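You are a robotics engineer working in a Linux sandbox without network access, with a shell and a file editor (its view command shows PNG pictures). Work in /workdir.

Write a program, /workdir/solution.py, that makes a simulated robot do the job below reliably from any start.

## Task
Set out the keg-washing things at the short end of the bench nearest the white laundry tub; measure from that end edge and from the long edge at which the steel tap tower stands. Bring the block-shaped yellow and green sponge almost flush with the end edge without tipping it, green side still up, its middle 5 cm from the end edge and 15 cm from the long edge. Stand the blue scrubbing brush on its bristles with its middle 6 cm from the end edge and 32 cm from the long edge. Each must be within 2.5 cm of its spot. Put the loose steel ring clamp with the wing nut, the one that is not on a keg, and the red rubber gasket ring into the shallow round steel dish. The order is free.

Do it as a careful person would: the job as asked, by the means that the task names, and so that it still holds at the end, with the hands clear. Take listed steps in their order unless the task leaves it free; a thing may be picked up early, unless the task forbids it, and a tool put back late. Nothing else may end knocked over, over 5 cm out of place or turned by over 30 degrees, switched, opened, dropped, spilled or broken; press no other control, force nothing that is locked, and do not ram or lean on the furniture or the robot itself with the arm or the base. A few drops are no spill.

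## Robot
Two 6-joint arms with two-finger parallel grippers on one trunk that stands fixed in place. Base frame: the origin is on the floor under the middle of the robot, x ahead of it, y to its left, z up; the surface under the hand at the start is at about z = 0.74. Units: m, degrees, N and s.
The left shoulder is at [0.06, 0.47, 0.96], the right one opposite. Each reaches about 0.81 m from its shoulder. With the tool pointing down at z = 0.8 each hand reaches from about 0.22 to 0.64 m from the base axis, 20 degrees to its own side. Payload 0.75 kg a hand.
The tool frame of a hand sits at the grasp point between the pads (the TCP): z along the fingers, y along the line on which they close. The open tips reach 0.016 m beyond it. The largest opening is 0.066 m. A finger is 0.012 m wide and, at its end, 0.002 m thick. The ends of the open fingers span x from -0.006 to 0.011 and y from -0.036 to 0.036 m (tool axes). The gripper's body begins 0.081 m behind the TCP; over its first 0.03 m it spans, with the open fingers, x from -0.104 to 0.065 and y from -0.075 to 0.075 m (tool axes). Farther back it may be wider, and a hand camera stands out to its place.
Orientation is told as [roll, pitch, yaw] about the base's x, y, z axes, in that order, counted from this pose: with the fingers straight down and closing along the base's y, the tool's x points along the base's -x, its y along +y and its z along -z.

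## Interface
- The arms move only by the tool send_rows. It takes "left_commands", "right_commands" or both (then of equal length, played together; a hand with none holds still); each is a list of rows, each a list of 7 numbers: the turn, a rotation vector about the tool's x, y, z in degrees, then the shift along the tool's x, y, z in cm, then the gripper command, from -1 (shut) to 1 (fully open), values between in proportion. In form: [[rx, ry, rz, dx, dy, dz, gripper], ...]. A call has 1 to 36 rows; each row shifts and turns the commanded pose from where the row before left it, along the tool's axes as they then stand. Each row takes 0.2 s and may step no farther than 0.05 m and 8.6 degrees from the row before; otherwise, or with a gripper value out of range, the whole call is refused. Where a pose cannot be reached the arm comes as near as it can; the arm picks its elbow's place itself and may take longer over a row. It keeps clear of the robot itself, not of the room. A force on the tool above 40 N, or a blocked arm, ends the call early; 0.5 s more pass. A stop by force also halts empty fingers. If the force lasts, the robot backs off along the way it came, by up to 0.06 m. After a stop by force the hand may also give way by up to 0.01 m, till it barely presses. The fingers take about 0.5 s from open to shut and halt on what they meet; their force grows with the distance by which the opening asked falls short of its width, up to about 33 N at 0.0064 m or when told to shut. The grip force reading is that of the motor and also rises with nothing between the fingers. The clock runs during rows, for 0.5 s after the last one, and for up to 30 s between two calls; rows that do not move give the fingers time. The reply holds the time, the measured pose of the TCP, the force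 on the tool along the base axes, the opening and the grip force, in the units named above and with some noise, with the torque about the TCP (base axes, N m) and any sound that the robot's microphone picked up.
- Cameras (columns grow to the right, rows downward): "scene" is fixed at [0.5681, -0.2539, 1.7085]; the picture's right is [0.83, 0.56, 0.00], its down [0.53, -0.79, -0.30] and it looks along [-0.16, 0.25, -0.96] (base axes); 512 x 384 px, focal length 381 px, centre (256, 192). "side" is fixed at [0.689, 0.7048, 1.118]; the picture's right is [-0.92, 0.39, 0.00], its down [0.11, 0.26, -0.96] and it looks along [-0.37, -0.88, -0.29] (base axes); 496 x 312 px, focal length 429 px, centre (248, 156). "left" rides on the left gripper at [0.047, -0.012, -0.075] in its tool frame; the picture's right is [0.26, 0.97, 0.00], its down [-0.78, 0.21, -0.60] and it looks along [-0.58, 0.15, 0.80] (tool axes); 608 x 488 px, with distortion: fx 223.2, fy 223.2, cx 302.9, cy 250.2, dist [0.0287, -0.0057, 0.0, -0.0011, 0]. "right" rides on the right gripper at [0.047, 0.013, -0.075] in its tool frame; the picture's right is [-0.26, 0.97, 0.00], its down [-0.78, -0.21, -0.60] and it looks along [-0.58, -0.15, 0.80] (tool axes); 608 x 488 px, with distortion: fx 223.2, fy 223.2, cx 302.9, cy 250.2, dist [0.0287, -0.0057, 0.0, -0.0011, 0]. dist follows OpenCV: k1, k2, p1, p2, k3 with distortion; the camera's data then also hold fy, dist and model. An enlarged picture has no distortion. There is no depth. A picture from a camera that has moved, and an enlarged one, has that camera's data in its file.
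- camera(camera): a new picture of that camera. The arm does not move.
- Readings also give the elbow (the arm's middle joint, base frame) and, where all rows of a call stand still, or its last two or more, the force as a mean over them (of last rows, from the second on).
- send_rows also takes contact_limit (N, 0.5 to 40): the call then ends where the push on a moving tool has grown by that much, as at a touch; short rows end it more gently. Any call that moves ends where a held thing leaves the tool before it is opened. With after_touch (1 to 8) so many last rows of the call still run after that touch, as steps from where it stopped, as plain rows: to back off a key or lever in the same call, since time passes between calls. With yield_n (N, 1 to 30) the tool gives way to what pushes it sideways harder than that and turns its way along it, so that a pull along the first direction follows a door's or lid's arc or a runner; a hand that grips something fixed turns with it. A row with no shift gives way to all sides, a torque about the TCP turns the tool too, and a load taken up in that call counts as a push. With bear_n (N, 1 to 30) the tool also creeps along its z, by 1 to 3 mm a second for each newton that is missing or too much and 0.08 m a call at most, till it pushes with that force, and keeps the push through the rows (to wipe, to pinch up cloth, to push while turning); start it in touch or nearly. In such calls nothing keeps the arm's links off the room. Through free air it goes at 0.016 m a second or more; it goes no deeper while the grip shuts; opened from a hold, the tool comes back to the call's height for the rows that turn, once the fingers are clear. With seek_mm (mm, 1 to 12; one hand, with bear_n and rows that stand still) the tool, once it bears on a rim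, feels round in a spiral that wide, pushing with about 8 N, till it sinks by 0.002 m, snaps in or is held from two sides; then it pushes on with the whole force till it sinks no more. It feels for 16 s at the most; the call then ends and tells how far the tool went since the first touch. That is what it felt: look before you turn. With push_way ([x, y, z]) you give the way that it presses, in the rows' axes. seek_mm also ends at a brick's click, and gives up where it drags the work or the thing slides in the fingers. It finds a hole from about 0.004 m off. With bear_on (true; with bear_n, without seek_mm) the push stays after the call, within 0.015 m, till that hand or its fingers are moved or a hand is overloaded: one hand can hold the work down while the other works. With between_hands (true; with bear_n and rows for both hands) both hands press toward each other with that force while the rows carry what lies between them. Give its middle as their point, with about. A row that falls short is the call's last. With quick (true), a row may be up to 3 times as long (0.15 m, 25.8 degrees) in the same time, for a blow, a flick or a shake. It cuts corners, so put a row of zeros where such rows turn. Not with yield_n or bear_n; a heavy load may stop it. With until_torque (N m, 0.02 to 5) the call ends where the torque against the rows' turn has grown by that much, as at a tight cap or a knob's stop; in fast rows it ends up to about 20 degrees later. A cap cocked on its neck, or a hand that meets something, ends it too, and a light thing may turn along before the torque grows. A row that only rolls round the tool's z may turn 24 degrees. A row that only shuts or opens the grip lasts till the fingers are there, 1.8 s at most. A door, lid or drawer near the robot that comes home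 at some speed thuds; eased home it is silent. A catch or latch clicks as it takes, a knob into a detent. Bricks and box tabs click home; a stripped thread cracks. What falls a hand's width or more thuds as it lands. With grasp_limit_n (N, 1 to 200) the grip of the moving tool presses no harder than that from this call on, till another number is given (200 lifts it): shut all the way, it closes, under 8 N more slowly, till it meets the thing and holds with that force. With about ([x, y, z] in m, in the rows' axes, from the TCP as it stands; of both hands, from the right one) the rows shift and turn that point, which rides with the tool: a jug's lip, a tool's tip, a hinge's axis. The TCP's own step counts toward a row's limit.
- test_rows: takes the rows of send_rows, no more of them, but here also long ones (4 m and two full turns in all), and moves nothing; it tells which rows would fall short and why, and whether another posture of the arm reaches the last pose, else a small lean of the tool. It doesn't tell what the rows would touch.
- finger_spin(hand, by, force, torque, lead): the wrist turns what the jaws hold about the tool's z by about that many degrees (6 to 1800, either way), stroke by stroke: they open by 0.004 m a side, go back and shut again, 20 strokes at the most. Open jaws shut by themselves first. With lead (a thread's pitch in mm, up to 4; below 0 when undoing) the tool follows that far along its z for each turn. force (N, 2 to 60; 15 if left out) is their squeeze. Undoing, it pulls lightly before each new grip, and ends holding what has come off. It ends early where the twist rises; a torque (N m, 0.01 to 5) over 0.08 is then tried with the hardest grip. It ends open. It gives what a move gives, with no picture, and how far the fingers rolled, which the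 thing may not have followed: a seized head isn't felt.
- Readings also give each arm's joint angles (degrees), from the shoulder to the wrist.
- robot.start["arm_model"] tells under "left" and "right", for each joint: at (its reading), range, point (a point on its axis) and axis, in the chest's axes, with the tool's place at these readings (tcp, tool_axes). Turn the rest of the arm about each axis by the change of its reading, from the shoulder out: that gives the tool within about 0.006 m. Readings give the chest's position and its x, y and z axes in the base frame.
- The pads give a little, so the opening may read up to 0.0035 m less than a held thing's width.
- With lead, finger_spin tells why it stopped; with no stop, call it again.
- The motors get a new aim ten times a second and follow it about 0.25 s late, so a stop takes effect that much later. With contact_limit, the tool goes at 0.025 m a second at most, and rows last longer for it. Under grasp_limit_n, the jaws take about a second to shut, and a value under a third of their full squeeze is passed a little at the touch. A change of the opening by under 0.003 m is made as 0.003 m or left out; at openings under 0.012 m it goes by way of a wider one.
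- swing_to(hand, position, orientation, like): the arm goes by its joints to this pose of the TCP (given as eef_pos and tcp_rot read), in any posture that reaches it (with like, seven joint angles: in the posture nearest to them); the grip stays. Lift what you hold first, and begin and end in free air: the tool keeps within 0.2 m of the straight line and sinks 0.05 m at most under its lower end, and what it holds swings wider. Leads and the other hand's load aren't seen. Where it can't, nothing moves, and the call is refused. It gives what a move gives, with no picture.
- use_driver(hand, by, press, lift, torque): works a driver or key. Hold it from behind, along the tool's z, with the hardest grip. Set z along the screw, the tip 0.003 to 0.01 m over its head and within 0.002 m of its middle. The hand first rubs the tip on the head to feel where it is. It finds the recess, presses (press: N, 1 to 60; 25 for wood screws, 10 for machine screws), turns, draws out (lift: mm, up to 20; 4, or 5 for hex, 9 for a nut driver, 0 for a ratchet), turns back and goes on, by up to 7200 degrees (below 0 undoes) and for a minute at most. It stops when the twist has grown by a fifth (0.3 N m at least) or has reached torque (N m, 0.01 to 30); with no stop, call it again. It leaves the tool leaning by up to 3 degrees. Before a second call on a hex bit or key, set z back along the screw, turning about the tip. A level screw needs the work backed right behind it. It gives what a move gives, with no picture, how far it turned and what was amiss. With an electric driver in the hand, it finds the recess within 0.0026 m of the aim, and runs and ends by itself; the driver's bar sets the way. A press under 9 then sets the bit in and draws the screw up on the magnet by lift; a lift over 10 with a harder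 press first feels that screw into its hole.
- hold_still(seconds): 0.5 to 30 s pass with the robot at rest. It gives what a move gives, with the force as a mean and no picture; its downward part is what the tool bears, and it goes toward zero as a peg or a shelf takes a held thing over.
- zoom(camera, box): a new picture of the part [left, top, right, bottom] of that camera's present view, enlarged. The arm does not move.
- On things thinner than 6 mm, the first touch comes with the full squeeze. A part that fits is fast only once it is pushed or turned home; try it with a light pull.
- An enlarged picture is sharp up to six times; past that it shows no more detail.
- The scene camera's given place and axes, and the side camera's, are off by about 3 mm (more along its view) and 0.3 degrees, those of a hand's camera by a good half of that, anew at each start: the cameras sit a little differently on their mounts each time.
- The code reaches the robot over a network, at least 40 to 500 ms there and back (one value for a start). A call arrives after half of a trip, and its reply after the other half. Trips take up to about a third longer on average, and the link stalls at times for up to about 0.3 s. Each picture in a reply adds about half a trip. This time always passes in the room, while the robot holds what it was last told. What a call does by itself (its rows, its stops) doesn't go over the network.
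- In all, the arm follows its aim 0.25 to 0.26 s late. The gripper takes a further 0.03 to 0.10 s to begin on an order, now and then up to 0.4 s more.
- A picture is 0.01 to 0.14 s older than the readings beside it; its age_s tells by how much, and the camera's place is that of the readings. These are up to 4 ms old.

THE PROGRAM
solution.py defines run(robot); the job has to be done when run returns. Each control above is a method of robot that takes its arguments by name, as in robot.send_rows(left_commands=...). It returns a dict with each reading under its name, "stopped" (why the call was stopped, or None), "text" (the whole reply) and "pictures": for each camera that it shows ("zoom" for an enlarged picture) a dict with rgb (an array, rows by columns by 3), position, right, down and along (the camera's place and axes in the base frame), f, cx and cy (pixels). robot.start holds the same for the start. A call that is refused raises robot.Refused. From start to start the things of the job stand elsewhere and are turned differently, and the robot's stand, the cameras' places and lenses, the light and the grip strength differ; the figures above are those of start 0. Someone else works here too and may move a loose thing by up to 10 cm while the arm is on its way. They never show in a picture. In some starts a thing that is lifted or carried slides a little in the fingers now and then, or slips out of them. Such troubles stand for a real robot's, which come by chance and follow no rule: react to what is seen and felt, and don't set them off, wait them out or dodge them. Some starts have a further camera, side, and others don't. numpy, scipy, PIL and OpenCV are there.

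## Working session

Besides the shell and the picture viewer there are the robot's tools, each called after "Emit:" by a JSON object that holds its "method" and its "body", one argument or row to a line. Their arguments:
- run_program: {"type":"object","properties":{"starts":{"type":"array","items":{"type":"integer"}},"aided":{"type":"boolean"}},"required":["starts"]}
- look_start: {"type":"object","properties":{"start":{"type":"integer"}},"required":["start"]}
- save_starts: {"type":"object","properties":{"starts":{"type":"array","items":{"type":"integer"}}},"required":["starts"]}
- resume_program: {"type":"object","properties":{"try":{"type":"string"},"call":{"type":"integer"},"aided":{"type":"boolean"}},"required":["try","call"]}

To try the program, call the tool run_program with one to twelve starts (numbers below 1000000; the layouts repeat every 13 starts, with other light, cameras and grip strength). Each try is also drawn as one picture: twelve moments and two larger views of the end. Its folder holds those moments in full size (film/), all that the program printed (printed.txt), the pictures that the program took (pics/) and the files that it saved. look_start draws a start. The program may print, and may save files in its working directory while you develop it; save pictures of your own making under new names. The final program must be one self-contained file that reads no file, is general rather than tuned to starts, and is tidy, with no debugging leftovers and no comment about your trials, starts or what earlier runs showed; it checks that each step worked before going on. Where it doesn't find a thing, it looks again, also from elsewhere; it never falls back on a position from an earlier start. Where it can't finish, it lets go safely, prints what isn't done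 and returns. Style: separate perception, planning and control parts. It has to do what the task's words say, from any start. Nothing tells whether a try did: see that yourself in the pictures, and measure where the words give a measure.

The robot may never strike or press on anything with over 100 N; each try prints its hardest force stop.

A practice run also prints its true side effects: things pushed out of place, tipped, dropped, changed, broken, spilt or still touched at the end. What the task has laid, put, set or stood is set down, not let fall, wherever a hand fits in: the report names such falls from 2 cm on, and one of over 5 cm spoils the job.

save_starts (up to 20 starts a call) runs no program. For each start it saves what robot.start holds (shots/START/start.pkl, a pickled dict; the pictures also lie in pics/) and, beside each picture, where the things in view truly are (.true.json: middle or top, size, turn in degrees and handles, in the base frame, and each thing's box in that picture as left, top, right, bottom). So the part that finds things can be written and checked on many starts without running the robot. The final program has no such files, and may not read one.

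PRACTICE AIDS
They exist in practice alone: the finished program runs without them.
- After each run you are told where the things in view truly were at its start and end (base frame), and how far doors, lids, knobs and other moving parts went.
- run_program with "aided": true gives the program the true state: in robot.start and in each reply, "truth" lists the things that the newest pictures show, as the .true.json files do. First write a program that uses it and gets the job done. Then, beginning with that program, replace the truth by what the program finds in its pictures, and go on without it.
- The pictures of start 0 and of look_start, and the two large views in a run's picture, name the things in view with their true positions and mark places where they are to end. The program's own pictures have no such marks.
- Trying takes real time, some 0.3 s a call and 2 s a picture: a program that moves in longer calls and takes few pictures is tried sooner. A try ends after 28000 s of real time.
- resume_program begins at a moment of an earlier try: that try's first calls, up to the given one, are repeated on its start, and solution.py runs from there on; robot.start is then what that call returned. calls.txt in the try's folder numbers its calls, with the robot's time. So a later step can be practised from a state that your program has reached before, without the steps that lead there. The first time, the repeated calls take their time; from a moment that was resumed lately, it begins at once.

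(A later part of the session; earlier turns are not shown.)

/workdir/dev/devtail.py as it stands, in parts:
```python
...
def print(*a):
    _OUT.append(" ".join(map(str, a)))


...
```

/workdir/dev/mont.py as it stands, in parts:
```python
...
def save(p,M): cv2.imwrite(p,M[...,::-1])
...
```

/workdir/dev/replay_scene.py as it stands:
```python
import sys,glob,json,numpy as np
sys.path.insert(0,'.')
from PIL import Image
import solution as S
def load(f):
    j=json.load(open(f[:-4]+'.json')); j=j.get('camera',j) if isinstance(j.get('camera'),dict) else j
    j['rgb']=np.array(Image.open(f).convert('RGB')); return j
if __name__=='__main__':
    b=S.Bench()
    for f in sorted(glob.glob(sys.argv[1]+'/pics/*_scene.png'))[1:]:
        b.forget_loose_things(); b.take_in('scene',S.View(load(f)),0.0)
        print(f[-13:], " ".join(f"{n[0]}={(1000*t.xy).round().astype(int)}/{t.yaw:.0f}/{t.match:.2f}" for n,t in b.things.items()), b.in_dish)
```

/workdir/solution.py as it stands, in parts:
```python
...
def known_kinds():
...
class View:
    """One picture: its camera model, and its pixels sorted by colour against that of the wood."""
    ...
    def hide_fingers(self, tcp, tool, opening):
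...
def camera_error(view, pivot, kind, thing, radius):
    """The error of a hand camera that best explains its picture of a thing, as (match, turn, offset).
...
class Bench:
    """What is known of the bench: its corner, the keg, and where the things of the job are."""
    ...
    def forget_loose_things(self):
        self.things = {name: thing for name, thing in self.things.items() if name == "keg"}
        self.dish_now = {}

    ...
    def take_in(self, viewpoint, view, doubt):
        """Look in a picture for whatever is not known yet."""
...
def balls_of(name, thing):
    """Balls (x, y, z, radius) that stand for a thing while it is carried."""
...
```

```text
truly, parts that move: small keg clamp jaw turns from 0 (shut) to 115 (open) degrees: -0.2 at the start, -0.2 to -0.2 on the way, -0.2 at the end; spare clamp washer slides from 0 (shut) to 10 (open) mm: 0.2 at the start, 0.2 to 0.2 on the way, 0.2 at the end; spare clamp swing bolt turns from 0 (shut) to 95 (open) degrees: 0.1 at the start, -0 to 0.1 on the way, -0 at the end; spare clamp wing nut turns from 0 (shut) to 2520 (open) degrees: 45.9 at the start, 45.9 to 46.9 on the way, 46.9 at the end; small keg gas post turns from 0 (shut) to 180 (open) degrees: 0 at the start, 0 to 0 on the way, 0 at the end; small keg clamp wing nut turns from 0 (shut) to 2520 (open) degrees: 4.8 at the start, 4.8 to 4.8 on the way, 4.8 at the end; spare clamp jaw turns from 0 (shut) to 115 (open) degrees: -0.1 at the start, -0.1 to -0 on the way, -0 at the end; small keg clamp washer slides from 0 (shut) to 10 (open) mm: 0.1 at the start, 0.1 to 0.1 on the way, 0.1 at the end
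clamp: the right hand lost what it held
all done

start 309108: the program ran to its end; ended at 249 s after 158 calls; force stops 0; side effects: none; picture: runs/031_start309108/film.png
truly, at the start (base frame, m): sponge middle [0.444, 0.02, 0.756]; bench top [0.55, -0.465, 0.74], turned 90.0 degrees; scrubbing brush middle [0.51, 0.115, 0.782], turned -180.0 degrees; spare clamp middle [0.397, -0.223, 0.749], turned 144.0 degrees; steel parts dish middle [0.595, -0.072, 0.76], turned -88.0 degrees; red spare gasket middle [0.406, -0.111, 0.742], turned 54.0 degrees; spare clamp swing bolt middle [0.349, -0.215, 0.75], turned to 0.1 degrees (shut 0.0, open 95.0); spare clamp wing nut middle [0.331, -0.239, 0.75], turned to 45.7 degrees (shut 0.0, open 2520.0); small keg clamp jaw middle [0.433, -0.399, 1.057], turned to -0.2 degrees (shut 0.0, open 115.0); spare clamp jaw middle [0.377, -0.255, 0.749], turned to -0.1 degrees (shut 0.0, open 115.0); small keg clamp wing nut middle [0.481, -0.391, 1.057], turned to 4.8 degrees (shut 0.0, open 2520.0); small keg middle [0.43, -0.42, 0.898], turned 90.0 degrees
truly, at the end (base frame, m): sponge middle [0.425, 0.229, 0.756]; bench top [0.55, -0.465, 0.74], turned 90.0 degrees; scrubbing brush middle [0.596, 0.221, 0.782], turned 180.0 degrees; spare clamp middle [0.569, -0.058, 0.755], turned -113.0 degrees; steel parts dish middle [0.595, -0.072, 0.76], turned -89.0 degrees; red spare gasket middle [0.573, -0.079, 0.744], turned 46.0 degrees; small keg clamp jaw middle [0.433, -0.399, 1.057], turned to -0.2 degrees (shut 0.0, open 115.0); small keg cap middle [0.43, -0.421, 0.983], turned 90.0 degrees; small keg clamp wing nut middle [0.481, -0.391, 1.057], turned to 4.8 degrees (shut 0.0, open 2520.0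); small keg middle [0.43, -0.42, 0.898], turned 90.0 degrees
truly, parts that move: spare clamp swing bolt turns from 0 (shut) to 95 (open) degrees: 0.1 at the start, -0 to 0.1 on the way, -0 at the end; spare clamp wing nut turns from 0 (shut) to 2520 (open) degrees: 45.7 at the start, 45.7 to 46.6 on the way, 46.6 at the end; small keg clamp jaw turns from 0 (shut) to 115 (open) degrees: -0.2 at the start, -0.2 to -0.2 on the way, -0.2 at the end; spare clamp jaw turns from 0 (shut) to 115 (open) degrees: -0.1 at the start, -0.1 to -0 on the way, -0 at the end; small keg clamp wing nut turns from 0 (shut) to 2520 (open) degrees: 4.8 at the start, 4.8 to 4.8 on the way, 4.8 at the end; dial turns from 0 (shut) to 355 (open) degrees: 0 at the start, 0 to 0 on the way, 0 at the end; spare clamp washer slides from 0 (shut) to 10 (open) mm: 0.2 at the start, 0.2 to 0.2 on the way, 0.2 at the end; kitchen scale tare button slides from 0 (shut) to 2 (open) mm: -0 at the start, -0 to -0 on the way, -0 at the end
all done

start 311710: the program ran to its end; ended at 440 s after 264 calls; force stops 0; side effects: none; picture: runs/031_start311710/film.png
truly, at the start (base frame, m): sponge middle [0.435, 0.009, 0.756]; bench top [0.6, -0.515, 0.74], turned 90.0 degrees; scrubbing brush middle [0.58, 0.034, 0.782], turned -180.0 degrees; spare clamp middle [0.483, -0.187, 0.749], turned 58.0 degrees; steel parts dish middle [0.645, -0.237, 0.76], turned 170.0 degrees; red spare gasket middle [0.363, -0.161, 0.742], turned 131.0 degrees; small keg clamp jaw middle [0.483, -0.449, 1.057], turned to -0.2 degrees (shut 0.0, open 115.0); small keg gas post middle [0.466, -0.462, 1.081], turned to 0.0 degrees (shut 0.0, open 180.0); small keg clamp wing nut middle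 [0.531, -0.441, 1.057], turned to 4.7 degrees (shut 0.0, open 2520.0); small keg cap middle [0.48, -0.471, 0.983], turned 90.0 degrees; small keg clamp middle [0.48, -0.487, 1.057], turned -8.0 degrees; spare clamp jaw middle [0.45, -0.169, 0.749], turned to -0.1 degrees (shut 0.0, open 115.0); small keg middle [0.48, -0.47, 0.898], turned 90.0 degrees; spare clamp wing nut middle [0.462, -0.122, 0.75], turned to 45.8 degrees (shut 0.0, open 2520.0); spare clamp swing bolt middle [0.488, -0.139, 0.75], turned to 0.1 degrees (shut 0.0, open 95.0)
truly, at the end (base frame, m): sponge middle [0.475, 0.181, 0.756]; bench top [0.6, -0.515, 0.74], turned 90.0 degrees; scrubbing brush middle [0.641, 0.175, 0.782], turned 179.0 degrees; spare clamp middle [0.49, -0.185, 0.749], turned 83.0 degrees; steel parts dish middle [0.642, -0.238, 0.76], turned 170.0 degrees; red spare gasket middle [0.632, -0.239, 0.744], turned 127.0 degrees; spare clamp wing nut middle [0.444, -0.136, 0.75], turned to 48.4 degrees (shut 0.0, open 2520.0); spare clamp jaw middle [0.452, -0.183, 0.75], turned to -0.0 degrees (shut 0.0, open 115.0); small keg gas post middle [0.466, -0.462, 1.081], turned to 0.0 degrees (shut 0.0, open 180.0); small keg clamp jaw middle [0.483, -0.449, 1.057], turned to -0.2 degrees (shut 0.0, open 115.0); spare clamp washer middle [0.462, -0.138, 0.75], slid to 0.0002 (shut 0.0, open 0.01); spare clamp swing bolt middle [0.474, -0.139, 0.75], turned to -0.0 degrees (shut 0.0, open 95.0)
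truly, parts that move: small keg clamp jaw turns from 0 (shut) to 115 (open) degrees: -0.2 at the start, -0.2 to -0.2 on the way, -0.2 at the end; small keg gas post turns from 0 (shut) to 180 (open) degrees: 0 at the start, 0 to 0 on the way, 0 at the end; small keg clamp wing nut turns from 0 (shut) to 2520 (open) degrees: 4.7 at the start, 4.7 to 4.7 on the way, 4.7 at the end; spare clamp jaw turns from 0 (shut) to 115 (open) degrees: -0.1 at the start, -0.1 to -0 on the way, -0 at the end; spare clamp wing nut turns from 0 (shut) to 2520 (open) degrees: 45.8 at the start, 45.8 to 48.4 on the way, 48.4 at the end; spare clamp swing bolt turns from 0 (shut) to 95 (open) degrees: 0.1 at the start, -0 to 0.1 on the way, -0 at the end; dial turns from 0 (shut) to 355 (open) degrees: 0 at the start, 0 to 0 on the way, 0 at the end; spare clamp washer slides from 0 (shut) to 10 (open) mm: 0.2 at the start, 0.2 to 0.2 on the way, 0.2 at the end
clamp: the dish is not where it was
clamp: the dish is not where it was
clamp: the dish is not where it was
clamp: the dish is not where it was
clamp: the dish is not where it was
clamp: the dish is not where it was
not done: clamp

start 313011: the program ran to its end; ended at 275 s after 173 calls; force stops 0; side effects: none; picture: runs/031_start313011/film.png
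truly, at the start (base frame, m): sponge middle [0.304, 0.195, 0.756]; bench top [0.55, -0.415, 0.74], turned 90.0 degrees; scrubbing brush middle [0.58, 0.167, 0.782], turned -180.0 degrees; spare clamp middle [0.327, -0.188, 0.749], turned -174.0 degrees; steel parts dish middle [0.599, -0.059, 0.76], turned 127.0 degrees; red spare gasket middle [0.348, 0.041, 0.742], turned -8.0 degrees; spare clamp jaw middle [0.334, -0.226, 0.749], turned to -0.1 degrees (shut 0.0, open 115.0); spare clamp swing bolt middle [0.286, -0.214, 0.75], turned to 0.1 degrees (shut 0.0, open 95.0); small keg clamp jaw middle [0.433, -0.349, 1.057], turned to -0.2 degrees (shut 0.0, open 115.0); spare clamp wing nut middle [0.29, -0.245, 0.75], turned to 45.8 degrees (shut 0.0, open 2520.0); small keg clamp wing nut middle [0.481, -0.341, 1.057], turned to 4.7 degrees (shut 0.0, open 2520.0); small keg gas post middle [0.417, -0.362, 1.081], turned to 0.0 degrees (shut 0.0, open 180.0); small keg cap middle [0.43, -0.371, 0.983], turned 90.0 degrees; small keg clamp swing bolt middle [0.476, -0.371, 1.057], turned to 0.1 degrees (shut 0.0, open 95.0); small keg middle [0.43, -0.37, 0.898], turned 90.0 degrees; small keg clamp middle [0.43, -0.386, 1.057], turned -8.0 degrees
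truly, at the end (base frame, m): sponge middle [0.421, 0.28, 0.756]; bench top [0.55, -0.415, 0.74], turned 90.0 degrees; scrubbing brush middle [0.589, 0.274, 0.782], turned -179.0 degrees; spare clamp middle [0.569, -0.038, 0.755], turned -121.0 degrees; steel parts dish middle [0.595, -0.057, 0.76], turned 121.0 degrees; red spare gasket middle [0.576, -0.051, 0.744], turned 6.0 degrees; small keg gas post middle [0.417, -0.362, 1.081], turned to 0.0 degrees (shut 0.0, open 180.0); small keg clamp jaw middle [0.433, -0.349, 1.057], turned to -0.2 degrees (shut 0.0, open 115.0); small keg clamp middle [0.43, -0.386, 1.057], turned -8.0 degrees; small keg cap middle [0.43, -0.371, 0.983], turned 90.0 degrees; small keg clamp wing nut middle [0.481, -0.341, 1.057], turned to 4.7 degrees (shut 0.0, open 2520.0); small keg clamp swing bolt middle [0.476, -0.371, 1.057], turned to 0.1 degrees (shut 0.0, open 95.0); small keg middle [0.43, -0.37, 0.898], turned 90.0 degrees; small keg beer post middle [0.455, -0.398, 1.194], turned to 0.0 degrees (shut 0.0, open 180.0)
truly, parts that move: spare clamp jaw turns from 0 (shut) to 115 (open) degrees: -0.1 at the start, -0.1 to -0 on the way, -0 at the end; spare clamp swing bolt turns from 0 (shut) to 95 (open) degrees: 0.1 at the start, -0 to 0.1 on the way, -0 at the end; small keg clamp jaw turns from 0 (shut) to 115 (open) degrees: -0.2 at the start, -0.2 to -0.2 on the way, -0.2 at the end; spare clamp wing nut turns from 0 (shut) to 2520 (open) degrees: 45.8 at the start, 45.8 to 46.6 on the way, 46.6 at the end; small keg clamp wing nut turns from 0 (shut) to 2520 (open) degrees: 4.7 at the start, 4.7 to 4.7 on the way, 4.7 at the end; small keg gas post turns from 0 (shut) to 180 (open) degrees: 0 at the start, 0 to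 0 on the way, 0 at the end; small keg clamp swing bolt turns from 0 (shut) to 95 (open) degrees: 0.1 at the start, 0.1 to 0.1 on the way, 0.1 at the end; dial turns from 0 (shut) to 355 (open) degrees: 0 at the start, 0 to 0 on the way, 0 at the end
brush: the brush is not where it was
all done

start 314312: the program ran to its end; ended at 323 s after 170 calls; force stops 0; side effects: none; picture: runs/031_start314312/film.png
truly, at the start (base frame, m): sponge middle [0.344, 0.13, 0.756]; bench top [0.55, -0.465, 0.74], turned 90.0 degrees; scrubbing brush middle [0.572, 0.055, 0.782], turned -180.0 degrees; spare clamp middle [0.427, -0.124, 0.749], turned -111.0 degrees; steel parts dish middle [0.583, -0.123, 0.76], turned -67.0 degrees; red spare gasket middle [0.313, -0.117, 0.742], turned -149.0 degrees; small keg clamp jaw middle [0.433, -0.399, 1.057], turned to -0.2 degrees (shut 0.0, open 115.0); small keg gas post middle [0.416, -0.412, 1.081], turned to 0.0 degrees (shut 0.0, open 180.0); spare clamp swing bolt middle [0.431, -0.172, 0.75], turned to 0.1 degrees (shut 0.0, open 95.0); small keg clamp wing nut middle [0.481, -0.391, 1.057], turned to 4.7 degrees (shut 0.0, open 2520.0); spare clamp jaw middle [0.463, -0.135, 0.749], turned to -0.1 degrees (shut 0.0, open 115.0); small keg cap middle [0.43, -0.421, 0.983], turned 90.0 degrees; spare clamp wing nut middle [0.46, -0.184, 0.75], turned to 45.8 degrees (shut 0.0, open 2520.0); small keg clamp middle [0.43, -0.437, 1.057], turned -8.0 degrees; small keg clamp swing bolt middle [0.476, -0.422, 1.057], turned to 0.1 degrees (shut 0.0, open 95.0); small keg middle [0.43, -0.42, 0.898], turned 90.0 degrees
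truly, at the end (base frame, m): sponge middle [0.423, 0.232, 0.756]; bench top [0.55, -0.465, 0.74], turned 90.0 degrees; scrubbing brush middle [0.59, 0.219, 0.782], turned 180.0 degrees; spare clamp middle [0.559, -0.141, 0.753], turned -45.0 degrees; steel parts dish middle [0.584, -0.123, 0.76], turned -67.0 degrees; red spare gasket middle [0.577, -0.121, 0.744], turned -147.0 degrees; small keg gas post middle [0.416, -0.412, 1.081], turned to 0.0 degrees (shut 0.0, open 180.0); small keg clamp jaw middle [0.433, -0.399, 1.057], turned to -0.2 degrees (shut 0.0, open 115.0); small keg cap middle [0.43, -0.421, 0.983], turned 90.0 degrees; small keg clamp middle [0.43, -0.437, 1.057], turned -8.0 degrees; small keg clamp wing nut middle [0.481, -0.391, 1.057], turned to 4.7 degrees (shut 0.0, open 2520.0); small keg clamp swing bolt middle [0.476, -0.422, 1.057], turned to 0.1 degrees (shut 0.0, open 95.0); small keg middle [0.43, -0.42, 0.898], turned 90.0 degrees
truly, parts that move: small keg clamp jaw turns from 0 (shut) to 115 (open) degrees: -0.2 at the start, -0.2 to -0.2 on the way, -0.2 at the end; small keg gas post turns from 0 (shut) to 180 (open) degrees: 0 at the start, 0 to 0 on the way, 0 at the end; spare clamp swing bolt turns from 0 (shut) to 95 (open) degrees: 0.1 at the start, -0 to 0.1 on the way, -0 at the end; small keg clamp wing nut turns from 0 (shut) to 2520 (open) degrees: 4.7 at the start, 4.7 to 4.7 on the way, 4.7 at the end; spare clamp jaw turns from 0 (shut) to 115 (open) degrees: -0.1 at the start, -0.1 to -0 on the way, -0 at the end; spare clamp wing nut turns from 0 (shut) to 2520 (open) degrees: 45.8 at the start, 45.8 to 46.4 on the way, 46.4 at the end; small keg clamp swing bolt turns from 0 (shut) to 95 (open) degrees: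 0.1 at the start, 0.1 to 0.1 on the way, 0.1 at the end; dial turns from 0 (shut) to 355 (open) degrees: 0 at the start, 0 to 0 on the way, 0 at the end
clamp: the dish is not where it was
brush: the brush is not where it was
all done

start 315613: the program ran to its end; ended at 289 s after 161 calls; force stops 0; side effects: none; picture: runs/031_start315613/film.png
truly, at the start (base frame, m): sponge middle [0.345, 0.092, 0.756]; bench top [0.55, -0.465, 0.74], turned 90.0 degrees; scrubbing brush middle [0.602, 0.058, 0.782], turned -180.0 degrees; spare clamp middle [0.4, -0.184, 0.749], turned -158.0 degrees; steel parts dish middle [0.625, -0.148, 0.76], turned -87.0 degrees; red spare gasket middle [0.445, -0.046, 0.742], turned 140.0 degrees; small keg clamp jaw middle [0.433, -0.399, 1.057], turned to -0.2 degrees (shut 0.0, open 115.0); small keg gas post middle [0.416, -0.412, 1.081], turned to 0.0 degrees (shut 0.0, open 180.0); spare clamp swing bolt middle [0.368, -0.22, 0.75], turned to 0.1 degrees (shut 0.0, open 95.0); small keg clamp wing nut middle [0.481, -0.391, 1.057], turned to 4.8 degrees (shut 0.0, open 2520.0); spare clamp wing nut middle [0.379, -0.249, 0.75], turned to 45.8 degrees (shut 0.0, open 2520.0); spare clamp jaw middle [0.417, -0.218, 0.749], turned to -0.1 degrees (shut 0.0, open 115.0); small keg cap middle [0.43, -0.421, 0.983], turned 90.0 degrees; small keg clamp middle [0.43, -0.437, 1.057], turned -8.0 degrees; small keg clamp swing bolt middle [0.476, -0.422, 1.057], turned to 0.1 degrees (shut 0.0, open 95.0); small keg middle [0.43, -0.42, 0.898], turned 90.0 degrees
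truly, at the end (base frame, m): sponge middle [0.421, 0.226, 0.756]; bench top [0.55, -0.465, 0.74], turned 90.0 degrees; scrubbing brush middle [0.601, 0.216, 0.782], turned 179.0 degrees; spare clamp middle [0.599, -0.118, 0.754], turned -143.0 degrees; steel parts dish middle [0.615, -0.144, 0.76], turned -86.0 degrees; red spare gasket middle [0.591, -0.157, 0.744], turned 151.0 degrees; small keg gas post middle [0.416, -0.412, 1.081], turned to 0.0 degrees (shut 0.0, open 180.0); small keg clamp jaw middle [0.433, -0.399, 1.057], turned to -0.2 degrees (shut 0.0, open 115.0); small keg cap middle [0.43, -0.421, 0.983], turned 90.0 degrees; small keg clamp middle [0.43, -0.437, 1.057], turned -8.0 degrees; small keg clamp wing nut middle [0.481, -0.391, 1.057], turned to 4.8 degrees (shut 0.0, open 2520.0); small keg clamp swing bolt middle [0.476, -0.422, 1.057], turned to 0.1 degrees (shut 0.0, open 95.0); small keg middle [0.43, -0.42, 0.898], turned 90.0 degrees; small keg beer post middle [0.455, -0.448, 1.194], turned to 0.0 degrees (shut 0.0, open 180.0)
truly, parts that move: small keg clamp jaw turns from 0 (shut) to 115 (open) degrees: -0.2 at the start, -0.2 to -0.2 on the way, -0.2 at the end; small keg gas post turns from 0 (shut) to 180 (open) degrees: 0 at the start, 0 to 0 on the way, 0 at the end; spare clamp swing bolt turns from 0 (shut) to 95 (open) degrees: 0.1 at the start, -0 to 0.1 on the way, -0 at the end; small keg clamp wing nut turns from 0 (shut) to 2520 (open) degrees: 4.8 at the start, 4.8 to 4.8 on the way, 4.8 at the end; spare clamp wing nut turns from 0 (shut) to 2520 (open) degrees: 45.8 at the start, 45.8 to 46.7 on the way, 46.7 at the end; spare clamp jaw turns from 0 (shut) to 115 (open) degrees: -0.1 at the start, -0.1 to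 -0 on the way, -0 at the end; small keg clamp swing bolt turns from 0 (shut) to 95 (open) degrees: 0.1 at the start, 0.1 to 0.1 on the way, 0.1 at the end; dial turns from 0 (shut) to 355 (open) degrees: 0 at the start, 0 to 0 on the way, 0 at the end
all done
```

```bash
cd /workdir && ls runs/031_start311710/ runs/031_start311710/pics | head -90; grep -n "camera" runs/031_start311710/calls.txt | cut -c1-140 | head -60
```

```text
runs/031_start311710/:
calls.txt
film
film.png
pics
printed.txt
solution.py

runs/031_start311710/pics:
000_left.json
000_left.png
000_right.json
000_right.png
000_scene.json
000_scene.png
000_side.json
000_side.png
004_scene.json
004_scene.png
007_right.json
007_right.png
009_right.json
009_right.png
013_right.json
013_right.png
038_right.json
038_right.png
053_scene.json
053_scene.png
056_right.json
056_right.png
058_scene.json
058_scene.png
061_right.json
061_right.png
063_scene.json
063_scene.png
066_right.json
066_right.png
068_right.json
068_right.png
073_right.json
073_right.png
093_right.json
093_right.png
114_scene.json
114_scene.png
116_right.json
116_right.png
119_right.json
119_right.png
123_right.json
123_right.png
141_right.json
141_right.png
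161_scene.json
161_scene.png
163_right.json
163_right.png
165_scene.json
165_scene.png
167_right.json
167_right.png
169_right.json
169_right.png
174_right.json
174_right.png
194_right.json
194_right.png
214_scene.json
214_scene.png
216_left.json
216_left.png
219_left.json
219_left.png
250_scene.json
250_scene.png
252_right.json
252_right.png
256_right.json
256_right.png
273_scene.json
273_scene.png
275_left.json
275_left.png
279_left.json
279_left.png
298_scene.json
298_scene.png
3:3 7.3 s camera
5:5 16.1 s camera
7:7 19.7 s camera
10:10 23.1 s camera
30:30 51.8 s camera
42:42 70.5 s camera
44:44 77.0 s camera
46:46 81.9 s camera
48:48 88.4 s camera
50:50 93.3 s camera
52:52 99.9 s camera
54:54 102.2 s camera
58:58 106.8 s camera
75:75 131.1 s camera
93:93 161.1 s camera
95:95 167.4 s camera
97:97 172.9 s camera
101:101 178.0 s camera
117:117 201.6 s camera
135:135 232.2 s camera
137:137 238.7 s camera
139:139 243.6 s camera
141:141 249.8 s camera
143:143 255.9 s camera
147:147 261.0 s camera
165:165 286.3 s camera
184:184 317.1 s camera
186:186 323.2 s camera
189:189 327.0 s camera
218:218 368.3 s camera
220:220 373.9 s camera
224:224 378.8 s camera
240:240 401.9 s camera
242:242 407.8 s camera
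246:246 412.3 s camera
264:264 439.7 s camera
```

View /workdir/runs/031_start311710/film.png

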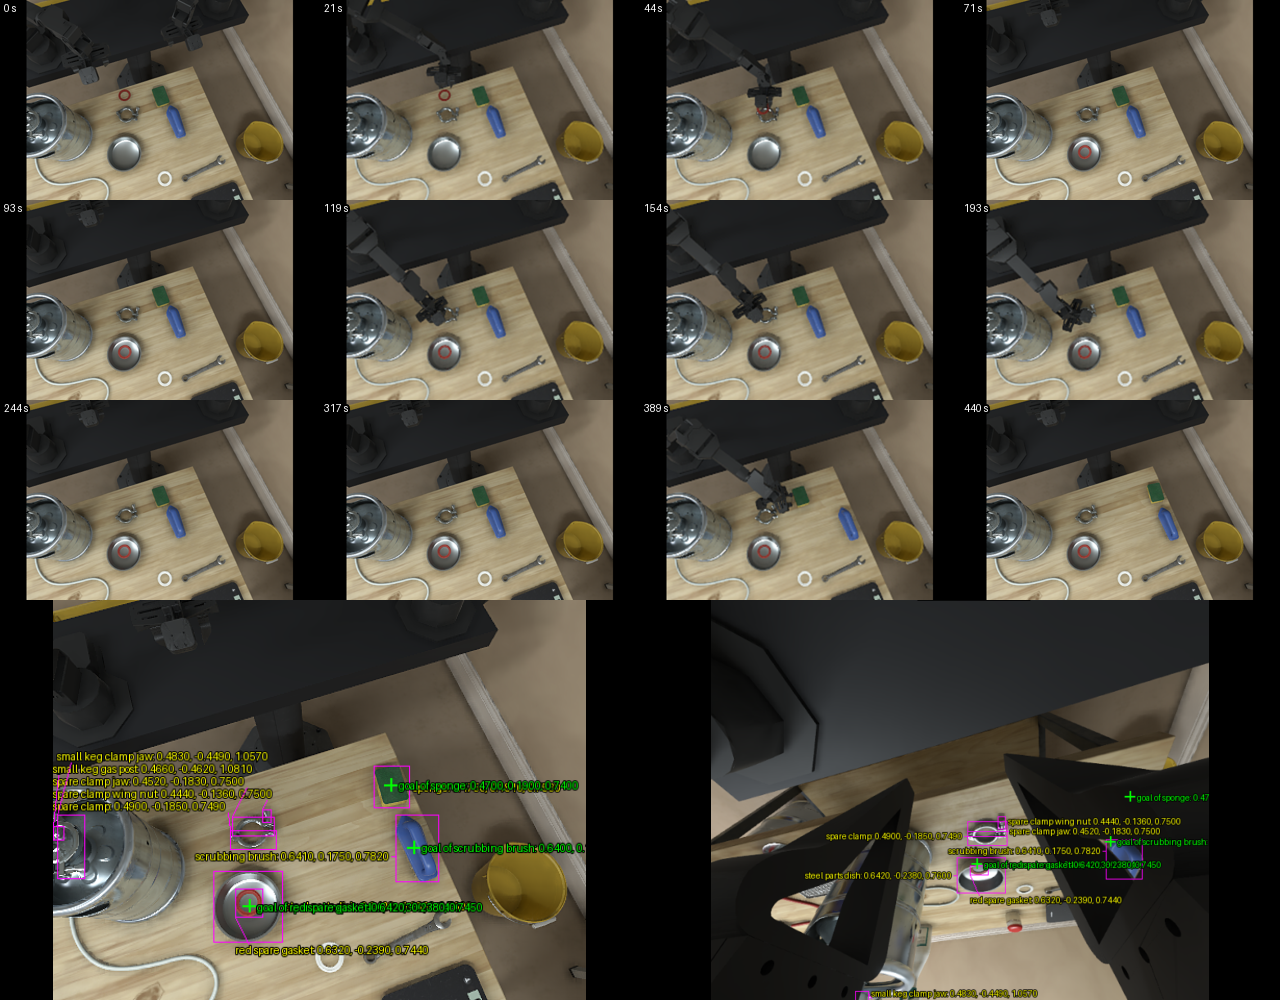

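```bash
cd /workdir && python -c "
from PIL import Image
import numpy as np
names=['007','056','061','066','038','093','141','194']
ims=[Image.open(f'runs/031_start311710/pics/{n}_right.png').convert('RGB').resize((456,366)) for n in names]
W=Image.new('RGB',(456*4,366*2))
for k,i in enumerate(ims): W.paste(i,(456*(k%4),366*(k//4)))
W.save('/tmp/m.png')
"; cat dev/t_fit.py | head -60; cat runs/031_start311710/pics/056_right.json
```

```text
import sys,glob,numpy as np,cv2
sys.path.insert(0,'.'); sys.path.insert(0,'dev')
import solution as S
from replay_scene import load
from t_cast import tool
from PIL import Image
from copy import copy
K=S.known_kinds(); name=sys.argv[1]; ims=[]
for f in sys.argv[2:]:
    run=f[:f.index('/pics')]; b=S.Bench()
    sc=[g for g in sorted(glob.glob(run+'/pics/*_scene.png')) if g<f][-1]
    b.take_in('scene',S.View(load(sc)),0.0); th=b.things[name]
    p=load(f); side='left' if f.endswith('left.png') else 'right'; tcp,T=tool(p,side)
    v=S.View(p); v.hide_fingers(tcp,T,0.04)
    m,t,o=S.camera_error(v,tcp,K[name],th,0.04)
    print(f,np.round(v.wood,2),round(m,2),S.to_rotvec(t).round(1),(1000*o).round())
    w=copy(v); w.shift(tcp,t,o)
    im=v.rgb.copy(); mk=v.mask(K[name].colour); im[mk]=(0.6*im[mk]+0.4*np.array([255,0,255])).astype(np.uint8)
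    uv=np.argwhere(np.ones(im.shape[:2]))[:,::-1]
    for vv,c in ((v,(255,255,0)),(w,(0,255,0))):
        r=vv.rays(uv); d=K[name].shape.ray_distance(vv.origin,r,th.xy,th.yaw).reshape(im.shape[:2])
        e=cv2.morphologyEx((d<=0).astype(np.uint8),cv2.MORPH_GRADIENT,np.ones((2,2),np.uint8))>0
        im[e]=c
    ims.append(im[:340])
Image.fromarray(np.vstack([np.hstack(ims[i:i+2]) if len(ims[i:i+2])==2 else np.hstack([ims[i],0*ims[i]]) for i in range(0,len(ims),2)])).save('/tmp/m.png')
{"position": [0.5373, -0.1795, 0.939], "right": [0.4374, 0.8465, 0.3034], "down": [0.2484, -0.438, 0.864], "along": [0.8643, -0.3025, -0.4018], "f": 223.2, "cx": 302.9, "cy": 250.2, "fy": 223.2, "dist": [0.0287, -0.0057, 0.0, -0.0011, 0], "model": "radial", "age_s": 0.015}
```

View /tmp/m.png

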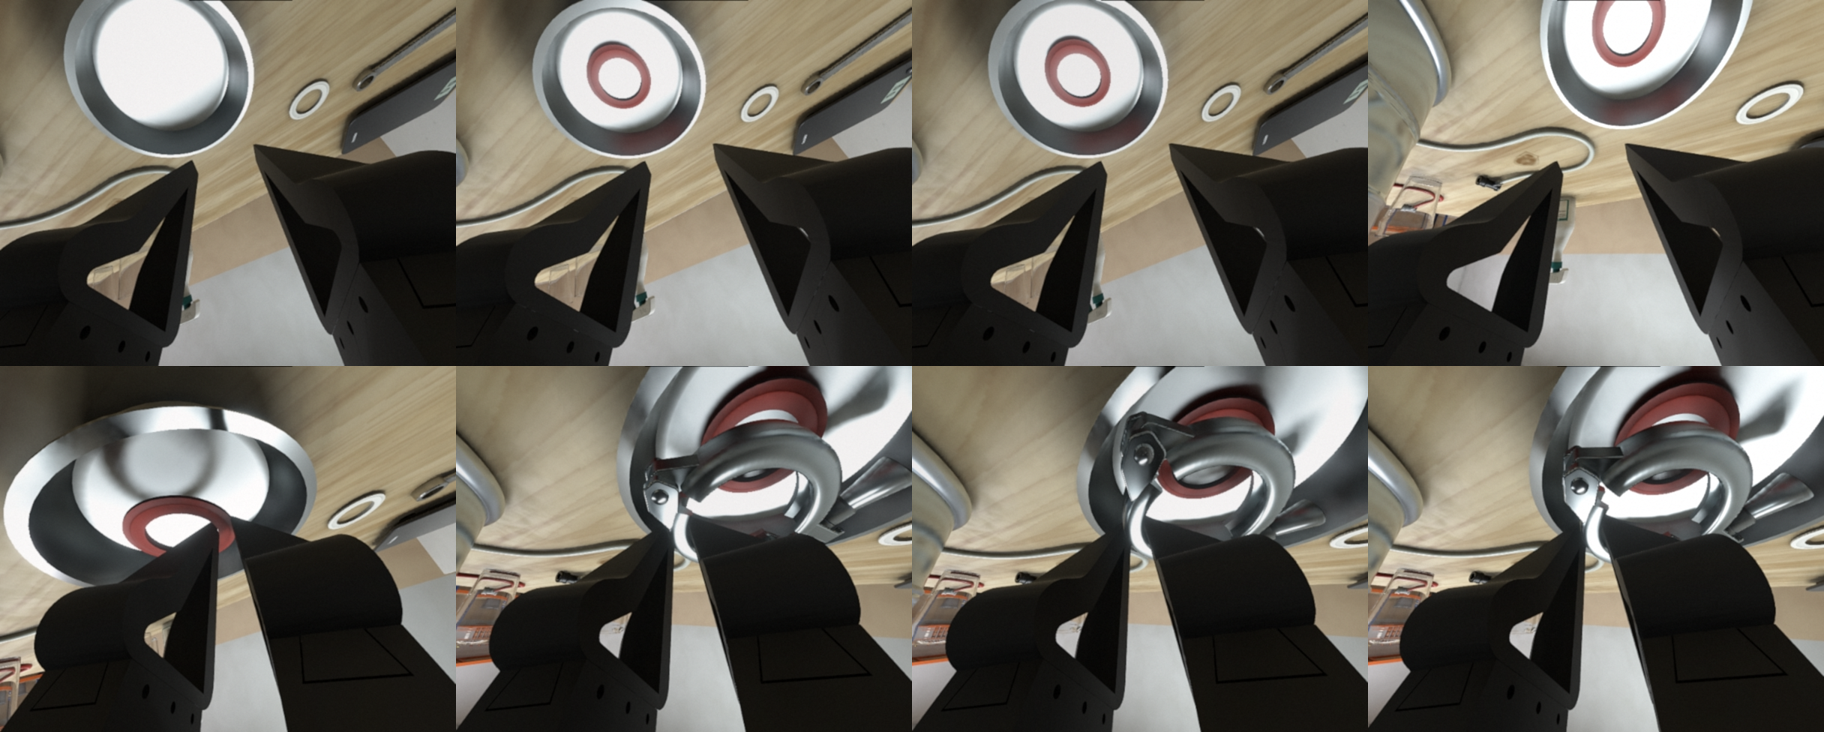

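```bash
cd /workdir && R=runs/031_start311710/pics; python dev/t_fit.py dish $R/007_right.png $R/056_right.png $R/061_right.png $R/066_right.png $R/116_right.png $R/163_right.png; cat dev/t_cast.py | head -30; cat dev/replay_scene.py | head -30
```

```text
runs/031_start311710/pics/007_right.png [4.92 0.3  0.08] 1.0 [1.7 0.6 0.3] [ 6. -0. -8.]
runs/031_start311710/pics/056_right.png [4.99 0.29 0.08] 0.44 [ 1.  -5.6 -0.3] [ -3.  -1. -11.]
runs/031_start311710/pics/061_right.png [4.96 0.29 0.08] 0.42 [ 1.2 -4.8 -0.1] [-3.  0. -8.]
runs/031_start311710/pics/066_right.png [5.12 0.3  0.09] 0.87 [ 1.1  0.5 -0. ] [ 5.  4. -9.]
runs/031_start311710/pics/116_right.png [5.02 0.3  0.09] 0.87 [ 1.1  0.6 -0. ] [ 6.  3. -9.]
runs/031_start311710/pics/163_right.png [5.02 0.29 0.08] 0.47 [ 2.  -4.5 -0.3] [-2. -2. -9.]
import sys,glob,json,pickle,os,numpy as np
sys.path.insert(0,'.'); sys.path.insert(0,'dev'); sys.path.insert(0,'/tmp')
import solution as S, sol_b as B
from replay_scene import load
from multiprocessing import Pool
K=S.known_kinds(); KB=B.known_kinds()
MOUNT={'left':([0.047,-0.012,-0.075],[[0.26,0.97,0],[-0.78,0.21,-0.60],[-0.58,0.15,0.80]]),'right':([0.047,0.013,-0.075],[[-0.26,0.97,0],[-0.78,-0.21,-0.60],[-0.58,-0.15,0.80]])}
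def tool(p,side):
    at,ax=MOUNT[side]; u,_,vt=np.linalg.svd(np.array(ax)); ax=u@vt
    C=np.array([p['right'],p['down'],p['along']]); T=C.T@ax
    return np.array(p['position'])-T@at,T
def one(run):
    S.GREY=0.15
    b=S.Bench(); out=[]
    fs=sorted(glob.glob(run+'/pics/*.png'))
    for f in fs:
        if '/000_' in f: continue
        p=load(f)
        if f.endswith('scene.png'):
            if 'clamp' in b.in_dish: break
            S.GREY=0.15; b.forget_loose_things(); b.take_in('scene',S.View(p),0.0); continue
        if f.endswith('side.png'): continue
        side='left' if f.endswith('left.png') else 'right'
        tcp,T=tool(p,side)
        for name in ('clamp','dish'):
            if name not in b.things: continue
            th=b.things[name]
            if np.linalg.norm(tcp[:2]-th.xy)>0.09 or tcp[2]>0.93 or (name=='dish' and tcp[2]<0.84): continue
            row=[]
            for g in (None,0.14):
import sys,glob,json,numpy as np
sys.path.insert(0,'.')
from PIL import Image
import solution as S
def load(f):
    j=json.load(open(f[:-4]+'.json')); j=j.get('camera',j) if isinstance(j.get('camera'),dict) else j
    j['rgb']=np.array(Image.open(f).convert('RGB')); return j
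if __name__=='__main__':
    b=S.Bench()
    for f in sorted(glob.glob(sys.argv[1]+'/pics/*_scene.png'))[1:]:
        b.forget_loose_things(); b.take_in('scene',S.View(load(f)),0.0)
        print(f[-13:], " ".join(f"{n[0]}={(1000*t.xy).round().astype(int)}/{t.yaw:.0f}/{t.match:.2f}" for n,t in b.things.items()), b.in_dish)
```

View /tmp/m.png

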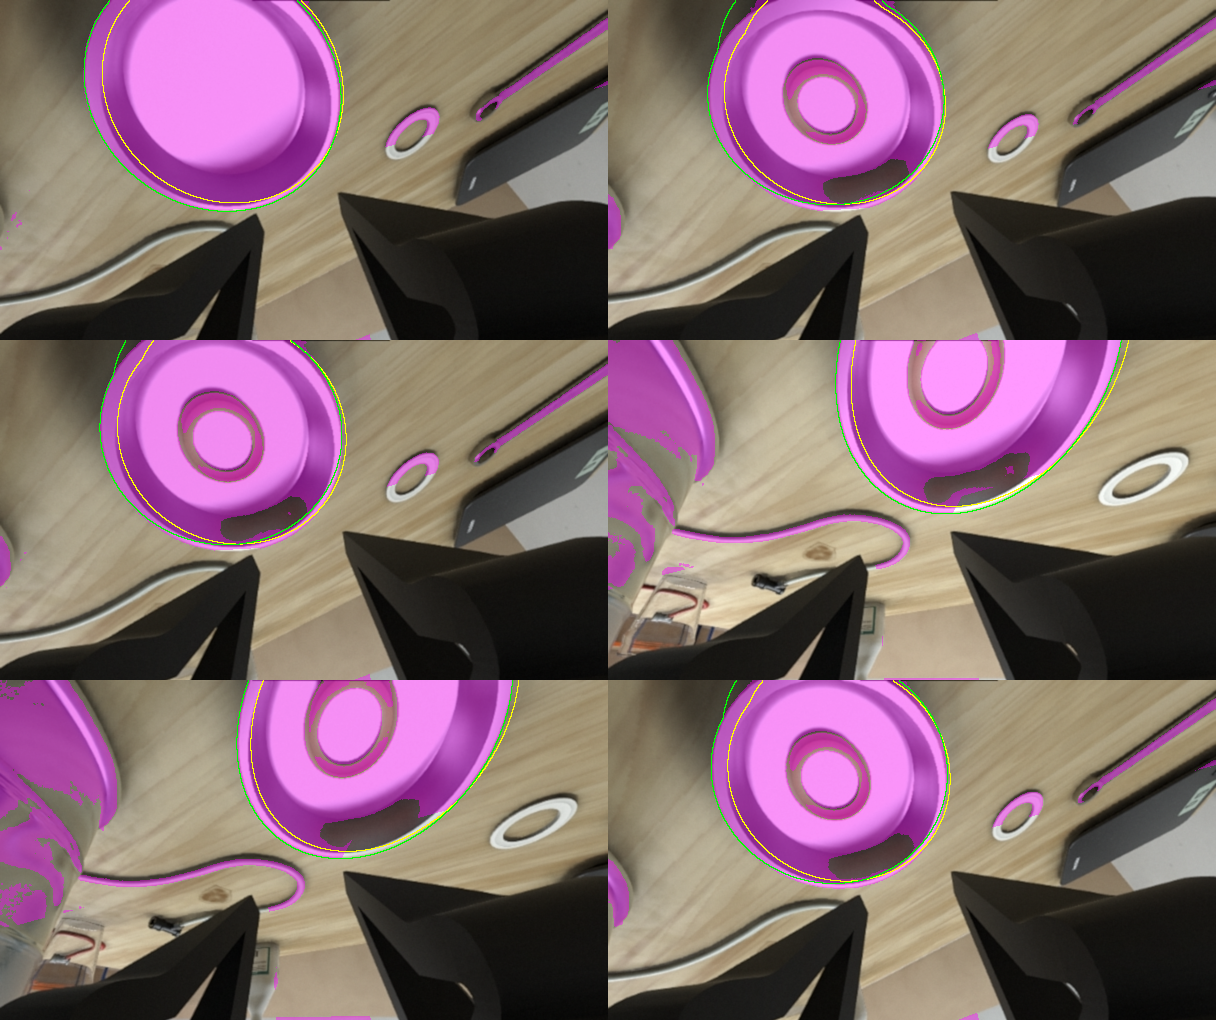

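```bash
cd /workdir && cat > dev/t_dish.py <<'EOF'
"""Collect (scene, dish look, ring look, hover, check) picture sets from runs and cache the rough state."""
import sys,glob,pickle,numpy as np
sys.path.insert(0,'.'); sys.path.insert(0,'dev')
import solution as S
from replay_scene import load
from multiprocessing import Pool
MOUNT={'left':([0.047,-0.012,-0.075],[[0.26,0.97,0],[-0.78,0.21,-0.60],[-0.58,0.15,0.80]]),'right':([0.047,0.013,-0.075],[[-0.26,0.97,0],[-0.78,-0.21,-0.60],[-0.58,-0.15,0.80]])}
K=S.known_kinds()
def tool(p,side):
    at,ax=MOUNT[side]; u,_,vt=np.linalg.svd(np.array(ax)); ax=u@vt
    C=np.array([p['right'],p['down'],p['along']]); T=C.T@ax
    return np.array(p['position'])-T@at,T
def side_of(f): return 'left' if f.endswith('left.png') else 'right'
def one(run):
    b=S.Bench(); out=[]; groups=[]
    for f in sorted(glob.glob(run+'/pics/*.png')):
        if '/000_' in f or f.endswith('side.png'): continue
        if f.endswith('scene.png'): groups.append([f])
        elif groups: groups[-1].append(f)
    for g in groups:
        if len(g)<2: continue
        b.forget_loose_things(); b.take_in('scene',S.View(load(g[0])),0.0)
        if 'dish' not in b.things: continue
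        dish=b.things['dish']; tcp,T=tool(load(g[1]),side_of(g[1]))
        if np.linalg.norm(tcp[:2]-dish.xy)>0.1 or tcp[2]>0.93: continue
        case=dict(scene=g[0],look=g[1],dish=(dish.xy,),things={n:(t.xy,t.yaw) for n,t in b.things.items()})
        if len(g)>=5:
            tcp,T=tool(load(g[3]),side_of(g[3]))
            names=[n for n in ('gasket','clamp') if n in b.things and n not in b.in_dish]
            tc,_=tool(load(g[4]),side_of(g[4]))
            if names and np.linalg.norm(tc[:2]-dish.xy)<0.09:
                name=min(names,key=lambda n:np.linalg.norm(b.things[n].xy-tcp[:2]))
                v=S.View(load(g[3])); v.hide_fingers(tcp,T,0.04)
                m,t,o=S.camera_error(v,tcp,K[name],b.things[name],0.04)
                balls=S.balls_of(name,b.things[name]); begin=tcp+o-(0,0,0.035)
                case.update(check=g[4],name=name,balls=np.column_stack([(balls[:,:3]-begin)@(t@T),balls[:,3]]),z=tc[2])
        out.append(case)
    return out
if __name__=='__main__':
    runs=[r for n in sys.argv[1:] for r in sorted(glob.glob(f'runs/{n}_start*'))]
    with Pool(2) as p: cases=sum(p.map(one,runs,1),[])
    pickle.dump(cases,open('/tmp/dish_cases.pkl','wb'))
    print(len(cases),sum('check' in c for c in cases))
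EOF
ls runs | sed 's/_.*//' | uniq -c | tail -14; OMP_NUM_THREADS=1 timeout 560 python dev/t_dish.py 022 023 024 025 026 027 029 030 031
```

```text
      1 018
      5 019
      5 020
      6 021
      1 022
      1 023
      1 024
      7 025
      4 026
      1 027
      2 028
      3 029
      6 030
     12 031
81 60
```

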